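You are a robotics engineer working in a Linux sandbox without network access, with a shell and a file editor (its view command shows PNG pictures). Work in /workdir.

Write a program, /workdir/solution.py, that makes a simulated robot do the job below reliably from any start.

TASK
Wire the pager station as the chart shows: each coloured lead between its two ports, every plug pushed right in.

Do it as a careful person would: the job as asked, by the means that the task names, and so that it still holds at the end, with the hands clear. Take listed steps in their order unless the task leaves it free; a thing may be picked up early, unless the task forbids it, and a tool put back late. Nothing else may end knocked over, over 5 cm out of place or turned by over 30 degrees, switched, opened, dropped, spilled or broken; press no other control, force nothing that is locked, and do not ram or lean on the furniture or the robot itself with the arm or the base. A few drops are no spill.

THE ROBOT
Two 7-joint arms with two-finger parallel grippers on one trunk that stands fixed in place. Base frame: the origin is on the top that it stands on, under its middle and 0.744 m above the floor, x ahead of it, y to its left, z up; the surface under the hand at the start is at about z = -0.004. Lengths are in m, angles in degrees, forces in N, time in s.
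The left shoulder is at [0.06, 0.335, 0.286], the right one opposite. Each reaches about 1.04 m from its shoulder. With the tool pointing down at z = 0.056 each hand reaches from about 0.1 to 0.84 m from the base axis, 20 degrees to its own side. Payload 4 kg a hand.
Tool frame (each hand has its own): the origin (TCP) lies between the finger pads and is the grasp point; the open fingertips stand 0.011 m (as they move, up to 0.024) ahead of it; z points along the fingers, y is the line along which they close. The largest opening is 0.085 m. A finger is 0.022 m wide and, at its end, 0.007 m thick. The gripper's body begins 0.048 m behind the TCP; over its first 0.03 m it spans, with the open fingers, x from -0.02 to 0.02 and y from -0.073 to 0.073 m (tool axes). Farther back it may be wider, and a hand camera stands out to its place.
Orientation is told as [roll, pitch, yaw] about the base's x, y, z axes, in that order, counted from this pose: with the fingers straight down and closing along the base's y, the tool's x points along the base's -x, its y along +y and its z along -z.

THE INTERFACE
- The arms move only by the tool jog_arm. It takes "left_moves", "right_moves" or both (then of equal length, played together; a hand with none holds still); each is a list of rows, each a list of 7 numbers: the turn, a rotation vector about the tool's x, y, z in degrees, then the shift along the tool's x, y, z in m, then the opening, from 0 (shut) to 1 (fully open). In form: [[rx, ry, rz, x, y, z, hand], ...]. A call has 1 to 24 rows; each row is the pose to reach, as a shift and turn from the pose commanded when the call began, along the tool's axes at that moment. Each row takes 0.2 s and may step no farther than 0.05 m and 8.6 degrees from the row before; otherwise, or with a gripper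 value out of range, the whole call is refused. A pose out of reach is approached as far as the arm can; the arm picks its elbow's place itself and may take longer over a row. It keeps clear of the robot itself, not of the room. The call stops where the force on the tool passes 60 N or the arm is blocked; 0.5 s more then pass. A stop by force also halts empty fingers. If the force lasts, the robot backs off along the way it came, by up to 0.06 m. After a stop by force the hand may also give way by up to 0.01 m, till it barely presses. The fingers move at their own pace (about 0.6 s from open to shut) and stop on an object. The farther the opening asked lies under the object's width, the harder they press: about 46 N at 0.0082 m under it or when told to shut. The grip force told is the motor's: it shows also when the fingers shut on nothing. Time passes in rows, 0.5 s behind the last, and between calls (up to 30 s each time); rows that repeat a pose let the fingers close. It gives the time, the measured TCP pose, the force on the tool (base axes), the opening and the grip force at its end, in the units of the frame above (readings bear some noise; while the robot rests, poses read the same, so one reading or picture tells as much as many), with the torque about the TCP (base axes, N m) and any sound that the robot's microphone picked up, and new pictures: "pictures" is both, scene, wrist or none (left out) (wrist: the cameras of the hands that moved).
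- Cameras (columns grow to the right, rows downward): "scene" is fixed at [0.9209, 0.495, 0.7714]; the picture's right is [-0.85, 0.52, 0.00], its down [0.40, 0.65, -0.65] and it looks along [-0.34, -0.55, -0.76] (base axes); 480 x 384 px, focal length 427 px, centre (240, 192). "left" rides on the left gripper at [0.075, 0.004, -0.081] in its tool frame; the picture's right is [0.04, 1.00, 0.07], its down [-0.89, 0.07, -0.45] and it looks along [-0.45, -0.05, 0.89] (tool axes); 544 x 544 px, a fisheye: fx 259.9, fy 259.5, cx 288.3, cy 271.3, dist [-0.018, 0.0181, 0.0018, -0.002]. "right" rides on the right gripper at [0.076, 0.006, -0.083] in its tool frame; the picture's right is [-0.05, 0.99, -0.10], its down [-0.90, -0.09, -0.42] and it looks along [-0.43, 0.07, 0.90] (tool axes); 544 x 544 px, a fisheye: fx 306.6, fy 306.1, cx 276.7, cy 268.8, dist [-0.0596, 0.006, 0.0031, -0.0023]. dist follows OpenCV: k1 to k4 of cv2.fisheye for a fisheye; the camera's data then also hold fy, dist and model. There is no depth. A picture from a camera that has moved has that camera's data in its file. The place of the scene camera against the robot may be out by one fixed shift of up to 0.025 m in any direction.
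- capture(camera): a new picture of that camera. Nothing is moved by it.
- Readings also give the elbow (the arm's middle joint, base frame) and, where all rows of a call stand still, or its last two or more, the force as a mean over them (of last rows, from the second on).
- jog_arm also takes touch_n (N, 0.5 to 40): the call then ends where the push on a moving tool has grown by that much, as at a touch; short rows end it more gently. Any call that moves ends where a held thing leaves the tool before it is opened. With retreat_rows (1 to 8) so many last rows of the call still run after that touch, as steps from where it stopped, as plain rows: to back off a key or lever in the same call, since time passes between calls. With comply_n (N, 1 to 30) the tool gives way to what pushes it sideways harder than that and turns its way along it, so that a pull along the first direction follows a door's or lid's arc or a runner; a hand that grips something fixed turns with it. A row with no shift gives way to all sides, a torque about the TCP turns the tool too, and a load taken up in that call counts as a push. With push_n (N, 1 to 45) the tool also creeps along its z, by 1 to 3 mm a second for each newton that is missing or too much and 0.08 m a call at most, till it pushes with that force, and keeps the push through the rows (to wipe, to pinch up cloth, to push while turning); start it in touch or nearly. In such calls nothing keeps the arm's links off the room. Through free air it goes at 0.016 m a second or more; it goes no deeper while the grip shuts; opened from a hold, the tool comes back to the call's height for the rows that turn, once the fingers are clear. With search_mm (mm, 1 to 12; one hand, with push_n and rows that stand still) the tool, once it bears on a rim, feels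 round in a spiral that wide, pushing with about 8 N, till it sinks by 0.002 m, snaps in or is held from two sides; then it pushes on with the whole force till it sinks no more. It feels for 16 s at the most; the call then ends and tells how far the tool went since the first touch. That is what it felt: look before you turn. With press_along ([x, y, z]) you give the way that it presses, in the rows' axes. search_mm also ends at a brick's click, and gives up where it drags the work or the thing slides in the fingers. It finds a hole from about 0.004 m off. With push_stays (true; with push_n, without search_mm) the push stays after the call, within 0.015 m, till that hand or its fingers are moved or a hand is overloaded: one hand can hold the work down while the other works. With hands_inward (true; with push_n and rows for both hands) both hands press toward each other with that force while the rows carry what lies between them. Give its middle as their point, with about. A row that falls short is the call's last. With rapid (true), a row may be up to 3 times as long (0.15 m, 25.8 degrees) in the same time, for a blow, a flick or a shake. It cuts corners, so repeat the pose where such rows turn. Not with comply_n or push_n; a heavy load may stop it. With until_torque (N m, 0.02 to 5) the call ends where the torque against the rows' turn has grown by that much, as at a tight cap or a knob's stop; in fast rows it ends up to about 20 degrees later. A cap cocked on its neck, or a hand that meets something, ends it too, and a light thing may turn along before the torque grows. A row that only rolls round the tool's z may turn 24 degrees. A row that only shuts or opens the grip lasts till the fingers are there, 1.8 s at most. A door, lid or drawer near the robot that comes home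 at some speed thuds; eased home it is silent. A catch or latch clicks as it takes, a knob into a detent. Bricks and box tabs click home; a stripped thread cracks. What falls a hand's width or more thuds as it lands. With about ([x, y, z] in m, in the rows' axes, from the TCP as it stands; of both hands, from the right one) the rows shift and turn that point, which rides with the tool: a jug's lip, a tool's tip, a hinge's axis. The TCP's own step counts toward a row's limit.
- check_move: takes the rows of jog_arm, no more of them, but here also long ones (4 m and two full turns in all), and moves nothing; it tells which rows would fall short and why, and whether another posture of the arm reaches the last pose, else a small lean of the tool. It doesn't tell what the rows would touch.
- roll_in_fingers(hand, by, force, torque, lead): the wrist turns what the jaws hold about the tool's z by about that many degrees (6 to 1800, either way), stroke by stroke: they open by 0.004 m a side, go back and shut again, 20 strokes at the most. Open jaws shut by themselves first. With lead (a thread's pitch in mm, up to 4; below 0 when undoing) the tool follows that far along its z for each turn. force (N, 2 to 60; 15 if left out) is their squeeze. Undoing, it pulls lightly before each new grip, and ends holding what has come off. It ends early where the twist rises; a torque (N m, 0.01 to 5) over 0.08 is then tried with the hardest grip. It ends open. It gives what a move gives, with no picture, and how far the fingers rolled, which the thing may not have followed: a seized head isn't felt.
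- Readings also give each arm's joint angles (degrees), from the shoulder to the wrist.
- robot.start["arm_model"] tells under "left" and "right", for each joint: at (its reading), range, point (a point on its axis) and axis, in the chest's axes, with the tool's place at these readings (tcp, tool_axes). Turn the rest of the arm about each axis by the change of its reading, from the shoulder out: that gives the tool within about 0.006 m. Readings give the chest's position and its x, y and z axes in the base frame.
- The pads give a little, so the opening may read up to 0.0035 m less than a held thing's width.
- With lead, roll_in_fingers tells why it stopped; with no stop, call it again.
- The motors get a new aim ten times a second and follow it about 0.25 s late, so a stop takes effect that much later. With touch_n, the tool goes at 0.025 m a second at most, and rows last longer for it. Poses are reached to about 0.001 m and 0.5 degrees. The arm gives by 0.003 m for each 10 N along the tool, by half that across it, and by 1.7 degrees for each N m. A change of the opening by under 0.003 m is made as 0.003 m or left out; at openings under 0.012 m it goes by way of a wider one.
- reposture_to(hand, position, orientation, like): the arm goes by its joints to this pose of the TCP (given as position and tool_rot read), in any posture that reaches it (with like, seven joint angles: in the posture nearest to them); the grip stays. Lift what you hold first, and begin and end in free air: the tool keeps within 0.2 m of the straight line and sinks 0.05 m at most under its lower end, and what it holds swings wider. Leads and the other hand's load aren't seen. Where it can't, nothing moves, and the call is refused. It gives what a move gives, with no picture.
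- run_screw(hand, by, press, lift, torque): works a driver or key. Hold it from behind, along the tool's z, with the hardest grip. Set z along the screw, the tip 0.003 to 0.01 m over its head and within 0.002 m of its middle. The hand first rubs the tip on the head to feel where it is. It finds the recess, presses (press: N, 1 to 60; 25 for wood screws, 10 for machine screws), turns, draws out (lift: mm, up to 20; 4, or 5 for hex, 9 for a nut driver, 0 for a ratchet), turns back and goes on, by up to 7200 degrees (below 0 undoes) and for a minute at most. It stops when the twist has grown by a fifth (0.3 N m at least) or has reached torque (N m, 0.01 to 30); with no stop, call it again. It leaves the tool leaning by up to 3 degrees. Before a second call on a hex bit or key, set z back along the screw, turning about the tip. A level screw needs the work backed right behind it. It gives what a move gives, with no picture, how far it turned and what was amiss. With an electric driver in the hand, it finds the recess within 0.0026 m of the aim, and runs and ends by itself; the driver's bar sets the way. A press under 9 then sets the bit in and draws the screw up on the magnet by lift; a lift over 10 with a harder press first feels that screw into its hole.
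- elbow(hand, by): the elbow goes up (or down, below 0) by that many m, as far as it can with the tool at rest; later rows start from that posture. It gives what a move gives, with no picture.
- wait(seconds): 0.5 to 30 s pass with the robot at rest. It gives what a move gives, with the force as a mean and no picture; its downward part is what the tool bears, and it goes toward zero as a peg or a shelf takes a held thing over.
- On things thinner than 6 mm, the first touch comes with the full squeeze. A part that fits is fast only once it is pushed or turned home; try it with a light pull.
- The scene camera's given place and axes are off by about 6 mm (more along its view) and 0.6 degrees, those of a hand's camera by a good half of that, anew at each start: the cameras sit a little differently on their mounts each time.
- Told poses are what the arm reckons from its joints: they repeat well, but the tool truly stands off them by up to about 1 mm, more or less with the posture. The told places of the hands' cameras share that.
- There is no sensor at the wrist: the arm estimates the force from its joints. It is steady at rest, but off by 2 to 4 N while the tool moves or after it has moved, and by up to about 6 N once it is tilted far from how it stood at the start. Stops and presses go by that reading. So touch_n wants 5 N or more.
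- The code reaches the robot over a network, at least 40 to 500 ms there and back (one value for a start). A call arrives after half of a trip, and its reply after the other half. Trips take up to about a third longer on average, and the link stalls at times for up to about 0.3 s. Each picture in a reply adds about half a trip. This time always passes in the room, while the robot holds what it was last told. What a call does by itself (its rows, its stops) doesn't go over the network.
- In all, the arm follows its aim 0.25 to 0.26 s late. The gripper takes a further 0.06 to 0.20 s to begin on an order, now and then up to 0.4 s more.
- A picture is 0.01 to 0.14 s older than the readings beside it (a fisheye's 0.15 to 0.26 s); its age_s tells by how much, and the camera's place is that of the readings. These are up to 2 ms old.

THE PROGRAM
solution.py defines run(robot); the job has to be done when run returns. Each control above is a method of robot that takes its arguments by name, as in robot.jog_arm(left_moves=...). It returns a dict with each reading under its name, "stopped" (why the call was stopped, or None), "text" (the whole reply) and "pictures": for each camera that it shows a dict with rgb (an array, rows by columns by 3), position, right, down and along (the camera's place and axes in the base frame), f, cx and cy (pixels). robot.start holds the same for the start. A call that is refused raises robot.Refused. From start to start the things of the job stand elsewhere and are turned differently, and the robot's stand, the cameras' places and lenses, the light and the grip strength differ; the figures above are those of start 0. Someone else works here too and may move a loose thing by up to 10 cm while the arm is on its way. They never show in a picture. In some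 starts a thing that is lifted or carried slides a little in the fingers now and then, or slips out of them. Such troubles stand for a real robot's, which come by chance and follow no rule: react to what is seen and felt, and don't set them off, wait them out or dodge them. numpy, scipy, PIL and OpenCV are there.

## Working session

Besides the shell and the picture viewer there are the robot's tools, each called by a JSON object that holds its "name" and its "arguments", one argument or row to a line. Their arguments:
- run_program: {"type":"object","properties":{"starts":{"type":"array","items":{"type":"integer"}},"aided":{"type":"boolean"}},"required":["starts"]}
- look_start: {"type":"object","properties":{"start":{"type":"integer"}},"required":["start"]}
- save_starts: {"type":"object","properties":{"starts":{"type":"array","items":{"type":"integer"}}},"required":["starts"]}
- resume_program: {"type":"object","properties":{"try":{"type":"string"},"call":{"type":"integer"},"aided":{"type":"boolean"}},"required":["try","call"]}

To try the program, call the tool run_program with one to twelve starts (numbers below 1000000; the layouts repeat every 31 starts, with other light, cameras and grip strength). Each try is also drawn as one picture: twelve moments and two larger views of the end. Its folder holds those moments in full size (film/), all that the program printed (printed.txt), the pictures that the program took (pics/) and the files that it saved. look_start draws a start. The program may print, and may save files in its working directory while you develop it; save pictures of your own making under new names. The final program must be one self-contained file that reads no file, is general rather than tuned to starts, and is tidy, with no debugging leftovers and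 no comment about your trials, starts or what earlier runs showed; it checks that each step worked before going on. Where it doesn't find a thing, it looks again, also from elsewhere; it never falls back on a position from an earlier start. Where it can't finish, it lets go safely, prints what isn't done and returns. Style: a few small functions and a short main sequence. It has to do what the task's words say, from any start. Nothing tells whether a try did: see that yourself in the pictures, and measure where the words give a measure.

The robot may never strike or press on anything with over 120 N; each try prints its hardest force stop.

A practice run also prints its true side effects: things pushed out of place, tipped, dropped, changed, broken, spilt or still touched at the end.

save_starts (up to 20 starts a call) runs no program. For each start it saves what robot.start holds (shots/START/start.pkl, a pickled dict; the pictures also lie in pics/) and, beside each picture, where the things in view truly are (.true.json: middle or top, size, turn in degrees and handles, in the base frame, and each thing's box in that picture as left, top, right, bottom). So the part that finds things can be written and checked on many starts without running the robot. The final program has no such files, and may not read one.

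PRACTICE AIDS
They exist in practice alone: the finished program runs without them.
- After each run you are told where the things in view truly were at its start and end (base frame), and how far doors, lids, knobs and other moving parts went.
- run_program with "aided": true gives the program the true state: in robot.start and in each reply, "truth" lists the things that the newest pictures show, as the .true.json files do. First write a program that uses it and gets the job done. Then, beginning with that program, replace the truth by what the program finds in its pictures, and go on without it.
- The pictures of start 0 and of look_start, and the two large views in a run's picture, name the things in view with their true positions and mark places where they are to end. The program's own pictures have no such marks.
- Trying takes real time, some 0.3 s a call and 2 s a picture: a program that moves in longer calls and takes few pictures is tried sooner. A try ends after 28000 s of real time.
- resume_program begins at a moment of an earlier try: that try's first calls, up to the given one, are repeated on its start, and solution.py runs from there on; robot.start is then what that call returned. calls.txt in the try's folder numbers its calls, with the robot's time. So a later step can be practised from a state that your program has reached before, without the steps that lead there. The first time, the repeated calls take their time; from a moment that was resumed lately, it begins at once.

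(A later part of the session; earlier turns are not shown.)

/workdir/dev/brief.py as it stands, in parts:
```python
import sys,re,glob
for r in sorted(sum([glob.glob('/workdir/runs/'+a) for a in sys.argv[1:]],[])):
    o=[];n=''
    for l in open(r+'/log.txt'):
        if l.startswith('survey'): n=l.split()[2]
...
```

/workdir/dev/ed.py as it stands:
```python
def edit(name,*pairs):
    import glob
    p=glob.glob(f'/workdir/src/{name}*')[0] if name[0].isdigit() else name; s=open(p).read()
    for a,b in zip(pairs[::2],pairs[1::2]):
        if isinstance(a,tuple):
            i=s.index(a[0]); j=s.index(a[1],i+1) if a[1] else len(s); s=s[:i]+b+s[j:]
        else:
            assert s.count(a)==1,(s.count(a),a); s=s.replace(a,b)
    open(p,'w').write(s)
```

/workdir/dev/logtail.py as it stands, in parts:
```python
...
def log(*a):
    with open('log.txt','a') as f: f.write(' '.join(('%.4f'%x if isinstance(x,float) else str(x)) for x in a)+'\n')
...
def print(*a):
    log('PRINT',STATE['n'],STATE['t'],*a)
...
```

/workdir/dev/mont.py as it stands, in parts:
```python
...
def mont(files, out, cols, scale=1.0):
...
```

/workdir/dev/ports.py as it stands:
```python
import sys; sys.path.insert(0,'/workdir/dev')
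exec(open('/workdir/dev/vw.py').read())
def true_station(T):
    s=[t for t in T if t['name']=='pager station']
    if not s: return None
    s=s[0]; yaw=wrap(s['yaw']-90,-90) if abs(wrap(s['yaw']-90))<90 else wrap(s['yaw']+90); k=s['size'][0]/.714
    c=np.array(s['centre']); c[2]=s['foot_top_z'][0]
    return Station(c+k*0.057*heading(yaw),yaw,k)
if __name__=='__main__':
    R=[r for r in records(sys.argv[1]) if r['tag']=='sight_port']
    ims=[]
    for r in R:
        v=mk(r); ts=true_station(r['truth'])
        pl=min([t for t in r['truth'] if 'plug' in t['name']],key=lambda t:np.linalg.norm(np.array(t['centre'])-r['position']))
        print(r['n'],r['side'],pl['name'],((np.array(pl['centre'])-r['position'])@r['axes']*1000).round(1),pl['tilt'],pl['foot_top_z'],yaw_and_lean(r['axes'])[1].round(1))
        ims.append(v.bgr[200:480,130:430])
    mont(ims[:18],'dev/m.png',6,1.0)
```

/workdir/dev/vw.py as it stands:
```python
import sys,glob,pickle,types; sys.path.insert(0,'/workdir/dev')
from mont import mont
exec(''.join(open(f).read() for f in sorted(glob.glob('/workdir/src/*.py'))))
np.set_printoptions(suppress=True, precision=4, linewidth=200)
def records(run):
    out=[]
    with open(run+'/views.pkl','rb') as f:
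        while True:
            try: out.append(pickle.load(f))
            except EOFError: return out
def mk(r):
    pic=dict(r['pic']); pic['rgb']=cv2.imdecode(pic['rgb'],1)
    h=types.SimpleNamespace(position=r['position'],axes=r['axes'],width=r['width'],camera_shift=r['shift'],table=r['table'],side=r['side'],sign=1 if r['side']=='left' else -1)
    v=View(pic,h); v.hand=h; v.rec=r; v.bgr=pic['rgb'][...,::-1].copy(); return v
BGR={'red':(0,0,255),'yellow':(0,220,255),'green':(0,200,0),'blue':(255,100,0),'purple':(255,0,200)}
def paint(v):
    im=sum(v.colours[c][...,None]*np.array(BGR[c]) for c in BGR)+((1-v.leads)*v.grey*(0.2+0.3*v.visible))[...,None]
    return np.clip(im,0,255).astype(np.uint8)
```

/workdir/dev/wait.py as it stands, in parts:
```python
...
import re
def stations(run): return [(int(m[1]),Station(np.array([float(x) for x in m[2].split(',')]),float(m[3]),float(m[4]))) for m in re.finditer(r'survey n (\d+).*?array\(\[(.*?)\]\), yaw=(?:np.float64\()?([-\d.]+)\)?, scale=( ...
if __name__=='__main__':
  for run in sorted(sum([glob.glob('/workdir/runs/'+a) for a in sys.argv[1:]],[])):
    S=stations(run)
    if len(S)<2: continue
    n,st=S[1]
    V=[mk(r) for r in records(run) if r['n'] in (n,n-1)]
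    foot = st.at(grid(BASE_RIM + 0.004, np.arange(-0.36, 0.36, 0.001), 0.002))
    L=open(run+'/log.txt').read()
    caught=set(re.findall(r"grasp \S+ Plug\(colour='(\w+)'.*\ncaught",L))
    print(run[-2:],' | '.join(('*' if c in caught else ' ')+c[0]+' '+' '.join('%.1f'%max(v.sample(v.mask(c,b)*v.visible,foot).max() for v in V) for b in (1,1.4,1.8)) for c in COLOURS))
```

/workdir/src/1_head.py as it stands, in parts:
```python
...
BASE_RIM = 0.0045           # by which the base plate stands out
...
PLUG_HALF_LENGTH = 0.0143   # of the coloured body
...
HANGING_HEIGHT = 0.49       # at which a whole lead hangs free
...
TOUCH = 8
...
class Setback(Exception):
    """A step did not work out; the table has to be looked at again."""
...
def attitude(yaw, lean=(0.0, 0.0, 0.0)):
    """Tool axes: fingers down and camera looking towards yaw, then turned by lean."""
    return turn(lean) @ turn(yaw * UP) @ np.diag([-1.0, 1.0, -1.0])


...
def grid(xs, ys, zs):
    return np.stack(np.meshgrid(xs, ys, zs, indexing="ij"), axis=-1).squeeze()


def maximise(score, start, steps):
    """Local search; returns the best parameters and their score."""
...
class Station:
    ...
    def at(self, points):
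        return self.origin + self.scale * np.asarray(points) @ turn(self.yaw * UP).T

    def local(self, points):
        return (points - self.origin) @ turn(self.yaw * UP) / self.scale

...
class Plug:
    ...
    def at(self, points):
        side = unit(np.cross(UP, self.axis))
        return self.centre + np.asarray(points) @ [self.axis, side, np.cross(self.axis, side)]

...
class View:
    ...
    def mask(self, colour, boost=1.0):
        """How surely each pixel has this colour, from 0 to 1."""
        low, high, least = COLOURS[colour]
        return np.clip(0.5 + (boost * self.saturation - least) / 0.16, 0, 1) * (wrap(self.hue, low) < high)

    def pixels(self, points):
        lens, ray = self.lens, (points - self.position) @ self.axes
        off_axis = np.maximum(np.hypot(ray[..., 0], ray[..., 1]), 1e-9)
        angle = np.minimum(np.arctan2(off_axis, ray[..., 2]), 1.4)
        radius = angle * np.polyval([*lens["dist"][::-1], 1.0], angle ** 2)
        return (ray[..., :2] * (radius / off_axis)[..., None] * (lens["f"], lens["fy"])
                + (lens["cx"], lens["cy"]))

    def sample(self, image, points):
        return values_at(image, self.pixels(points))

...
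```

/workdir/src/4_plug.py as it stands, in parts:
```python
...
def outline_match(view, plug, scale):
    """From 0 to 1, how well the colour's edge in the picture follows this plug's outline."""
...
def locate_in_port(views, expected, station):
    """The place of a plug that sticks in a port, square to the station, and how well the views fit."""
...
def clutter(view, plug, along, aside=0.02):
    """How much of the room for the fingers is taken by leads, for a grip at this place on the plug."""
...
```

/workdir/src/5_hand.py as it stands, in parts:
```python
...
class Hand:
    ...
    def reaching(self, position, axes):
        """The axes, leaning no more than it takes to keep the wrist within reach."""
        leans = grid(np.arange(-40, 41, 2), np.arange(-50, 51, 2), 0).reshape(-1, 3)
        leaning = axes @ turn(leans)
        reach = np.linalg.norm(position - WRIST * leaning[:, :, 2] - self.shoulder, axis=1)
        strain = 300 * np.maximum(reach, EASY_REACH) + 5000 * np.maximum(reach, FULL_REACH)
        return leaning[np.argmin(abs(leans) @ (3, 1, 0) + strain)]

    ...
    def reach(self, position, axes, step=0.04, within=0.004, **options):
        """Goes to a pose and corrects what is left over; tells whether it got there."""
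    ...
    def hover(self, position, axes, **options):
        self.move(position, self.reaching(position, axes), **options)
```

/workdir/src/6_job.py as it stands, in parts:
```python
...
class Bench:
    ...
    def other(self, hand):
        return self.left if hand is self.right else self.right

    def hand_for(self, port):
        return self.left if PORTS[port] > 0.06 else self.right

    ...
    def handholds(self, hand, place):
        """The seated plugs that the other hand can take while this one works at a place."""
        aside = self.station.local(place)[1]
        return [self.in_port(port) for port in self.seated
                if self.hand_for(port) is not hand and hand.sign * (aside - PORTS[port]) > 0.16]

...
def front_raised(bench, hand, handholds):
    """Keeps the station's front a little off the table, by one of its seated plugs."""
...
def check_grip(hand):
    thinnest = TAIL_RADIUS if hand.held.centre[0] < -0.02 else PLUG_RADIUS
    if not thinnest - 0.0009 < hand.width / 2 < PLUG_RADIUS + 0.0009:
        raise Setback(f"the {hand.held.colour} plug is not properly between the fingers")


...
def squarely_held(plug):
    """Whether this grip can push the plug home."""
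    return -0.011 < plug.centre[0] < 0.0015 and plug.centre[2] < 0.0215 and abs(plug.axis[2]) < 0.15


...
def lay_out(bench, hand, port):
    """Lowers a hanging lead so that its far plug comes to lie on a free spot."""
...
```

View /workdir/dev/m.png

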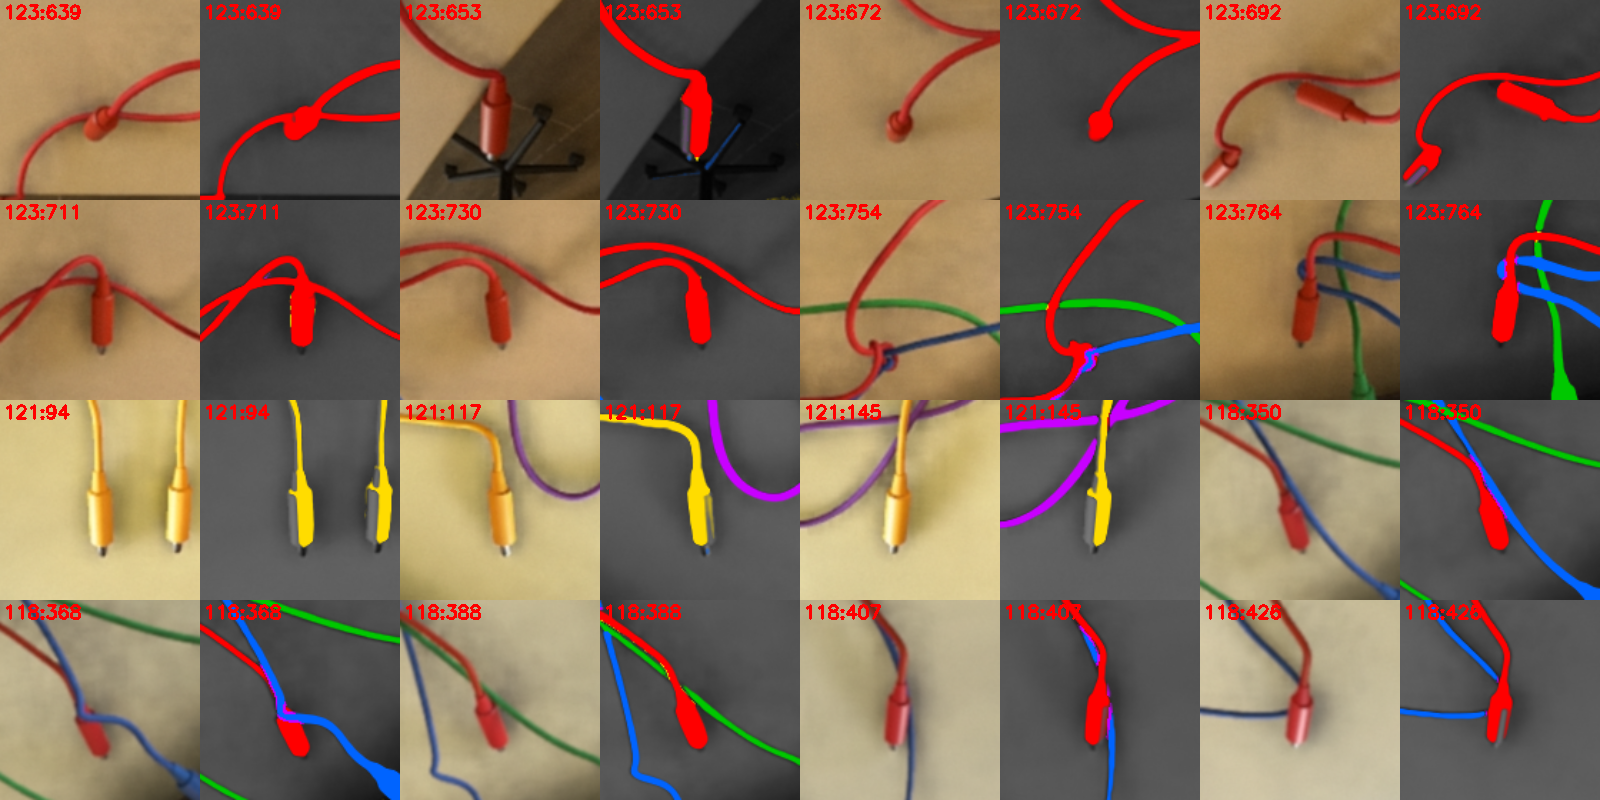

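```bash
cd /workdir; cat > dev/sl.py <<'E'
import sys; sys.path.insert(0,'/workdir/dev')
from ports import *
import re
ims=[]; rows=[]
for run in sorted(sum([glob.glob('/workdir/runs/'+a) for a in sys.argv[1:]],[])):
    R=[r for r in records(run) if r['tag']=='sight_port']; i=0; H={}; col=None; k=1
    for l in open(run+'/log.txt'):
        if l.startswith('survey'):
            m=re.search(r'scale=(?:np.float64\()?([\d.]+)',l); k=float(m[1]) if m else k
        if l.startswith('===='): first=True
        if l.startswith('grasp') and first:
            held=eval(re.search(r'Plug\(.*\)\)',l)[0],{'Plug':Plug,'array':np.array}); first=False
        if l.startswith('slide'):
            s,m=map(float,l.split()[1:]); r=R[i]; i+=1
            if m>0.5 and abs(s)<2.3: continue
            v=mk(r); p=Plug(held.colour,r['position']+r['axes']@held.centre,r['axes']@held.axis)
            xs=np.arange(-12,13,2); sc=[outline_match(v,replace(p,centre=p.at([x/1000,0,0])),k) for x in xs]
            print(run[-3:],r['n'],r['side'][0],held.colour,s,m,np.round(sc,2))
            c=v.pixels(p.centre).astype(int)
            for x in (v.bgr,paint(v)):
                im=cv2.resize(x[c[1]-60:c[1]+60,c[0]-60:c[0]+60],(200,200))
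                for e in (-1,1):
                    q=(v.pixels(p.at([[e*PLUG_HALF_LENGTH*k,y,0] for y in (-.008,.008)]))-c+60)*200/120; cv2.line(im,*map(tuple,q.astype(int)),(255,255,255),1)
                cv2.putText(im,f"{run[-3:]}:{r['n']}",(3,18),0,0.6,(0,0,255),2); ims.append(im)
mont(ims,'/workdir/dev/m.png',8,1.0)
E
python3 dev/sl.py '026*' '027*'
```

```text
101 159 r green 3.1213 0.7124 [0.26 0.29 0.33 0.37 0.43 0.5  0.54 0.67 0.64 0.4  0.37 0.31 0.29]
102 343 r red 1.6069 0.49 [0.21 0.24 0.23 0.25 0.28 0.32 0.44 0.4  0.27 0.21 0.2  0.23 0.22]
104 135 l yellow -2.4238 0.5709 [0.23 0.23 0.25 0.34 0.39 0.51 0.43 0.31 0.23 0.25 0.17 0.19 0.17]
105 137 l yellow -0.071 0.4651 [0.26 0.28 0.33 0.36 0.35 0.43 0.46 0.45 0.35 0.28 0.3  0.25 0.2 ]
105 287 l purple 2.3537 0.6533 [0.23 0.29 0.34 0.38 0.43 0.46 0.47 0.64 0.48 0.35 0.31 0.28 0.25]
106 158 r blue 2.4399 0.6876 [0.2  0.24 0.26 0.28 0.3  0.37 0.41 0.64 0.49 0.36 0.34 0.26 0.23]
112 344 r red 0.746 0.4986 [0.19 0.18 0.16 0.16 0.2  0.27 0.43 0.38 0.2  0.14 0.08 0.04 0.03]
112 377 r red -0.4114 0.2816 [0.18 0.13 0.1  0.1  0.13 0.17 0.26 0.21 0.15 0.07 0.08 0.05 0.05]
112 421 r red -0.4768 0.3292 [0.16 0.14 0.13 0.14 0.17 0.26 0.28 0.24 0.15 0.12 0.08 0.09 0.07]
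112 447 r red 0.383 0.3662 [0.21 0.18 0.13 0.11 0.15 0.2  0.31 0.25 0.13 0.11 0.08 0.07 0.05]
115 136 r green 2.5012 0.6882 [0.3  0.31 0.34 0.37 0.4  0.48 0.5  0.66 0.52 0.35 0.31 0.24 0.23]
117 79 r red 3.2166 0.5997 [0.14 0.12 0.19 0.19 0.3  0.4  0.43 0.53 0.51 0.43 0.33 0.35 0.32]
```

View /workdir/dev/m.png

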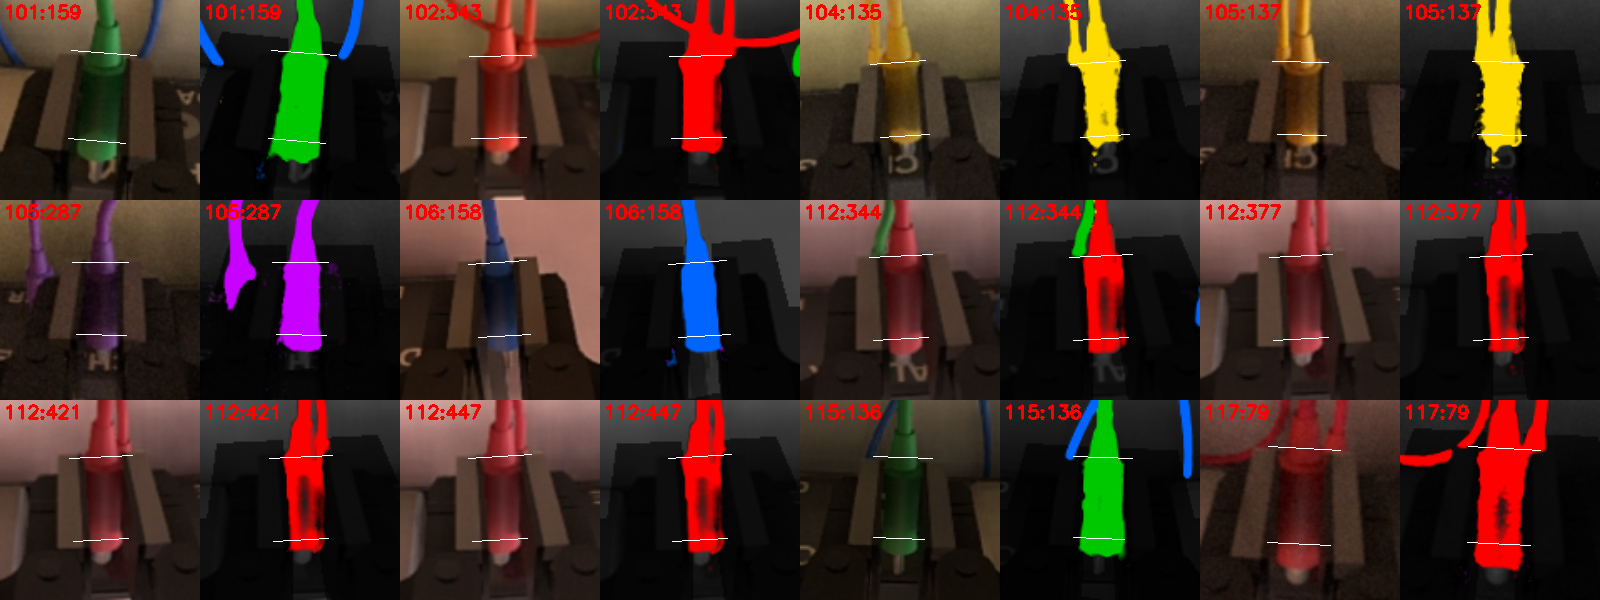

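```bash
cd /workdir/dev; python3 - <<'E'
from ed import edit
edit('6',
('''    def must_wait(self''','''    def clutter(self'''),'''    def runs_under(self, colour):
        """Whether this lead is seen at the station's foot."""
        foot = self.station.at(grid(BASE_RIM + 0.004, np.arange(-0.36, 0.36, 0.001), 0.002))
        return any(view.sample(view.mask(colour, 1.4) * view.visible, foot).max() > 0.6 for view in self.views)

    def must_wait(self, plug, port):
        """Whether the plug's lead runs under the station while there is nothing to tip that by."""
        return self.runs_under(plug.colour) and not self.handholds(self.hand_for(port), plug.centre)

''',
('''def check_slide(''','''def squarely_held'''),'''def check_slide(hand, view, scale):
    """Makes sure by a picture that the plug still lies in the fingers as it was taken."""
    check_grip(hand)
    plug, fit = locate_along([view], hand.plug, scale, np.linspace(-0.012, 0.012, 13), [0])
    log('slide', (plug.centre - hand.plug.centre) @ plug.axis * 1000, fit)
    if fit < 0.15 or np.linalg.norm(plug.centre - hand.plug.centre) > 0.004:
        raise Setback(f"the {plug.colour} plug has slid in the fingers")


''',
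'''            plug, fit = locate_in_port(views, Plug(rough.colour, centre, -self.station.outward), self.station)
''','''            plug, fit = locate_along(views, Plug(rough.colour, centre, -self.station.outward), self.station.scale,
                                     np.linspace(-0.014, 0.004, 10), np.linspace(-0.008, 0.008, 9))
''',
('''def lift_clear(''','''def lay_out'''),'''def lift_clear(bench, hand):
    """Lifts a lead by its plug; the other hand helps if it lies under the station.
    Tells whether it hangs free, which it does not if it is looped round another lead."""
    colour = hand.held.colour
    aloft = bench.station.at([0.15, bench.station.local(hand.position)[1], HANGING_HEIGHT])
    axes = hand.reaching(aloft, hand.upright)
    free = hand.reach(aloft, axes, touch_n=TOUCH)
    check_grip(hand)
    if not free and (hand.height < PINNED_HEIGHT or bench.runs_under(colour)):
        log('caught', bench.station.local(hand.position), hand.force)
        with front_raised(bench, bench.other(hand), bench.handholds(hand, hand.position)):
            free = hand.reach(aloft, axes, touch_n=TOUCH)
        check_grip(hand)
    if hand.height < PINNED_HEIGHT:
        raise Setback(f"the {colour} lead is still caught")
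    return free


''',
'''        hand.hover(place, attitude(station.yaw + 180), step=0.015)
''','''        hand.hover(place, attitude(station.yaw + 180), step=0.015)
        check_grip(hand)
''',
'''    if plug.colour not in bench.laid:
        lift_clear(bench, hand)
        lay_out(bench, hand, port)
    if hand is own and fit > 0.55 and squarely_held(hand.held):''','''    if plug.colour not in bench.laid and lift_clear(bench, hand):
        lay_out(bench, hand, port)
    bench.laid.setdefault(plug.colour, plug.centre)
    if hand is own and fit > 0.59 - 0.04 * len(bench.tried) and squarely_held(hand.held):''',
'''# for each lead that was lifted clear, where its far end was laid''','''# for each lead that was lifted, about where its far end lies''')
edit('5','''    @property
    def plug(self):''','''    @property
    def height(self):
        return self.position[2] - self.table

    @property
    def plug(self):''',
'''        rise = self.table + 0.18 - self.position[2]''','''        rise = 0.18 - self.height''')
edit('1','''PLUG_OPENING = ''','''PINNED_HEIGHT = 0.16        # which a lead that lies under the station does not reach
PLUG_OPENING = ''')
edit('4',('''def locate_in_port(''','''def clutter'''),'''def locate_along(views, expected, scale, aheads, asides):
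    """The place of a plug of known direction, shifted by about these amounts, and how well it fits."""
    def plug_of(shift):
        return replace(expected, centre=expected.at([*shift, 0]))

    def match(shift):
        return np.mean([outline_match(view, plug_of(shift), scale) for view in views])

    best, fit = maximise(match, max(product(aheads, asides), key=match), [0.001, 0.001])
    return plug_of(best), fit


''')
E
cd ..; python3 - <<'E'
import re,glob,numpy as np
# force change in the lifts made while the station was tipped
for f in sorted(glob.glob('runs/02[467]*/moves.txt')):
    L=open(f).read().split('\n')
    for a,b in zip(L,L[1:]):
        if ' n=8 ' in a and "'touch_n': 11" in b and a.split()[2]!=b.split()[2] and 'w=0.01' in a: print(f[14:-10],b.split()[0],re.search(r'F=\[.*?\]',b)[0].replace('  ',' '),'STOP' if 'stopped' in b else '',end=' | ')
E
```

```text
71 113 F=[ 0.6 1.3 -0.1]  | 71 205 F=[ 0.7 -0.9 -0.3]  | 74 115 F=[-0.2 0.3 -1.1]  | 74 222 F=[0. 1.3 0. ]  | 76 356 F=[-1.3 2.6 -0.6]  | 79 216 F=[ 0.8 -0.9 -0.9]  | 81 120 F=[ 0.2 0.1 -3.1]  | 81 199 F=[-0.5 0.9 -1.5]  | 88 332 F=[ 0.6 0.7 -1.7]  | 90 219 F=[ 2.1 2.3 -1.2]  | 95 113 F=[-0.1 0.9 -2. ]  | 95 211 F=[-2.9 1.6 -0.9]  | 101 195 F=[-0.5 -0.6 -0.6]  | 101 336 F=[-1.3 0.1 -2.9]  | 102 115 F=[-0.1 -0.7 -0.9]  | 103 133 F=[ 0.2 0.7 -1.4]  | 105 175 F=[-1.4 -1.9 -1. ]  | 105 249 F=[-0.8 1.8 -0.8]  | 106 114 F=[ 0.9 0.4 -1.9]  | 107 354 F=[-0.7 -1.9 -3. ]  | 110 178 F=[1.6 0.7 0.7]  | 111 113 F=[ 2.2 0.5 -2.3]  | 111 210 F=[-0.7 0.9 0.6]  | 112 115 F=[ 1.4 -0.9 1.8]  | 112 209 F=[ 0.4 -1.9 0.3]  | 114 113 F=[ 1.7 1.5 -1.1]  | 115 315 F=[ 1.7 0.5 -1.9]  | 117 118 F=[-2.1 1.5 -2. ]  | 119 191 F=[ 0.7 -0.4 -1. ]  | 120 111 F=[ 1.7 -0.4 0.7]  | 121 209 F=[ 0.3 -1.6 -1.9]  | 122 110 F=[-0.4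 1.1 -1.7]  | 123 403 F=[-3.4 2. -6.5] STOP | 123 438 F=[-3.9 3.7 -5.8] STOP | 123 474 F=[-3.2 4.6 -6.4] STOP | 123 509 F=[-3.5 4.4 -5.5] STOP | 123 544 F=[-5.4 3.3 -4. ] STOP | 123 581 F=[-3.9 4.3 -4.3] STOP | 123 619 F=[-4.1 2.2 -9.2]  | 
```

```bash
cd /workdir && ls src dev && wc -l src/*.py && cat dev/build.sh && cat dev/logtail.py
```

```text
dev:
ba.pkl
ba.py
base.py
brief.py
build.sh
cam.py
chart.py
cl.py
col.py
ed.py
ex.py
exp1.py
exp2.py
exp3.py
fing.py
fing2.py
inhand.py
lg.sh
loc.py
logtail.py
m.png
m2.png
mont.py
mv.sh
plg.py
ports.py
raw.py
resume.sh
seat.py
show.py
sl.py
snaps.py
src_v1
st3.py
stat.py
stn.py
stn2.py
tops.py
vw.py
wait.py

src:
1_head.py
2_station.py
3_chart.py
4_plug.py
5_hand.py
6_job.py
  267 src/1_head.py
   76 src/2_station.py
   47 src/3_chart.py
  107 src/4_plug.py
  128 src/5_hand.py
  518 src/6_job.py
 1143 total
#!/bin/bash
cd /workdir && cat src/*.py dev/logtail.py > solution.py && [ -n "$1" ] && echo "$1" >> solution.py; python3 -c "import ast;ast.parse(open('/workdir/solution.py').read())"


# ---- development only
import pickle, time
np.set_printoptions(suppress=True, precision=4, linewidth=200)
def log(*a):
    with open('log.txt','a') as f: f.write(' '.join(('%.4f'%x if isinstance(x,float) else str(x)) for x in a)+'\n')
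STATE={'n':0,'t':0,'views':0}
_jog=Hand.jog
def _jog2(self,poses,**o):
    r=_jog(self,poses,**o); STATE['n']+=1; STATE['t']=r['time_s']; STATE['reply']=r
    ex=[l[:150] for l in r['text'].split('\n') if not l.startswith(('left_','right_','chest','time_s','right joints','left joints'))]
    with open('moves.txt','a') as f: f.write(f"{STATE['n']} t={r['time_s']} {self.side[0]} n={len(poses)} {self.position} err={((self.position-poses[-1][0])*1000).round(1)} {r[self.side+'_tool_rot']} F={self.force} w={self.width} J={np.round(r[self.side+'_joint angles']).astype(int)} {o or ''} {ex or ''}\n")
    return r
Hand.jog=_jog2
_look=Hand.look
def _look2(self):
    v=_look(self); v.n=STATE['n']
    with open('views.pkl','ab') as f: pickle.dump(dict(n=v.n,t=STATE['t'],side=self.side,pic={k:(x if k!='rgb' else cv2.imencode('.png',x)[1]) for k,x in v.lens.items()},position=self.position,axes=self.axes,width=self.width,shift=self.camera_shift,table=self.table,truth=STATE['reply'].get('truth'),tag=__import__('sys')._getframe(1).f_code.co_name),f)
    return v
Hand.look=_look2
import builtins
def print(*a):
    log('PRINT',STATE['n'],STATE['t'],*a)
def _wrap(name):
    f=getattr(Bench,name)
    def g(self,*a):
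        t=time.process_time()
        try:
            r=f(self,*a)
        finally:
            if name=='survey': log('survey n',STATE['n'],'t',STATE['t'],self.station,sorted(self.seated))
            if name=='calibrate': log('calib',a[0].side,a[0].camera_shift*1000,a[0].table)
        if name=='choose': log('==== choose',r,'cpu %.1f'%(time.process_time()-t))
        return r
    setattr(Bench,name,g)
for _n in ('survey','calibrate','choose'): _wrap(_n)
def snap(bench):
    p=bench.left.robot.capture(camera='scene')['pictures']['scene']['rgb']; cv2.imwrite('s_%03d.png'%STATE['n'],p[...,::-1])
RESUME=None
_sb=stand_back
def stand_back(b):
    global RESUME
    if RESUME:
        d=eval(RESUME,{**globals(),'array':np.array,'float32':np.float32}); RESUME=None
        for h,x in zip(b.hands,d.pop('hands')): h.__dict__.update(x)
        b.__dict__.update(d)
    with open('states.txt','a') as f: f.write(str(STATE['n'])+' '+repr(dict(hands=[{k:getattr(h,k) for k in ('camera_shift','table','held','opening','calibrated')} for h in b.hands],**{k:getattr(b,k) for k in ('station','chart','seated','laid','tried')})).replace('\n','')+'\n')
    _sb(b)
_run=run
def run(robot):
    try: _run(robot)
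    finally:
        L=open('log.txt').read().split('\n')
        builtins.print('t',STATE['t'],'calls',STATE['n'],'|',' | '.join(l[6:].replace('Looking again: ','') for l in L if l.startswith('PRINT'))[:700])
```

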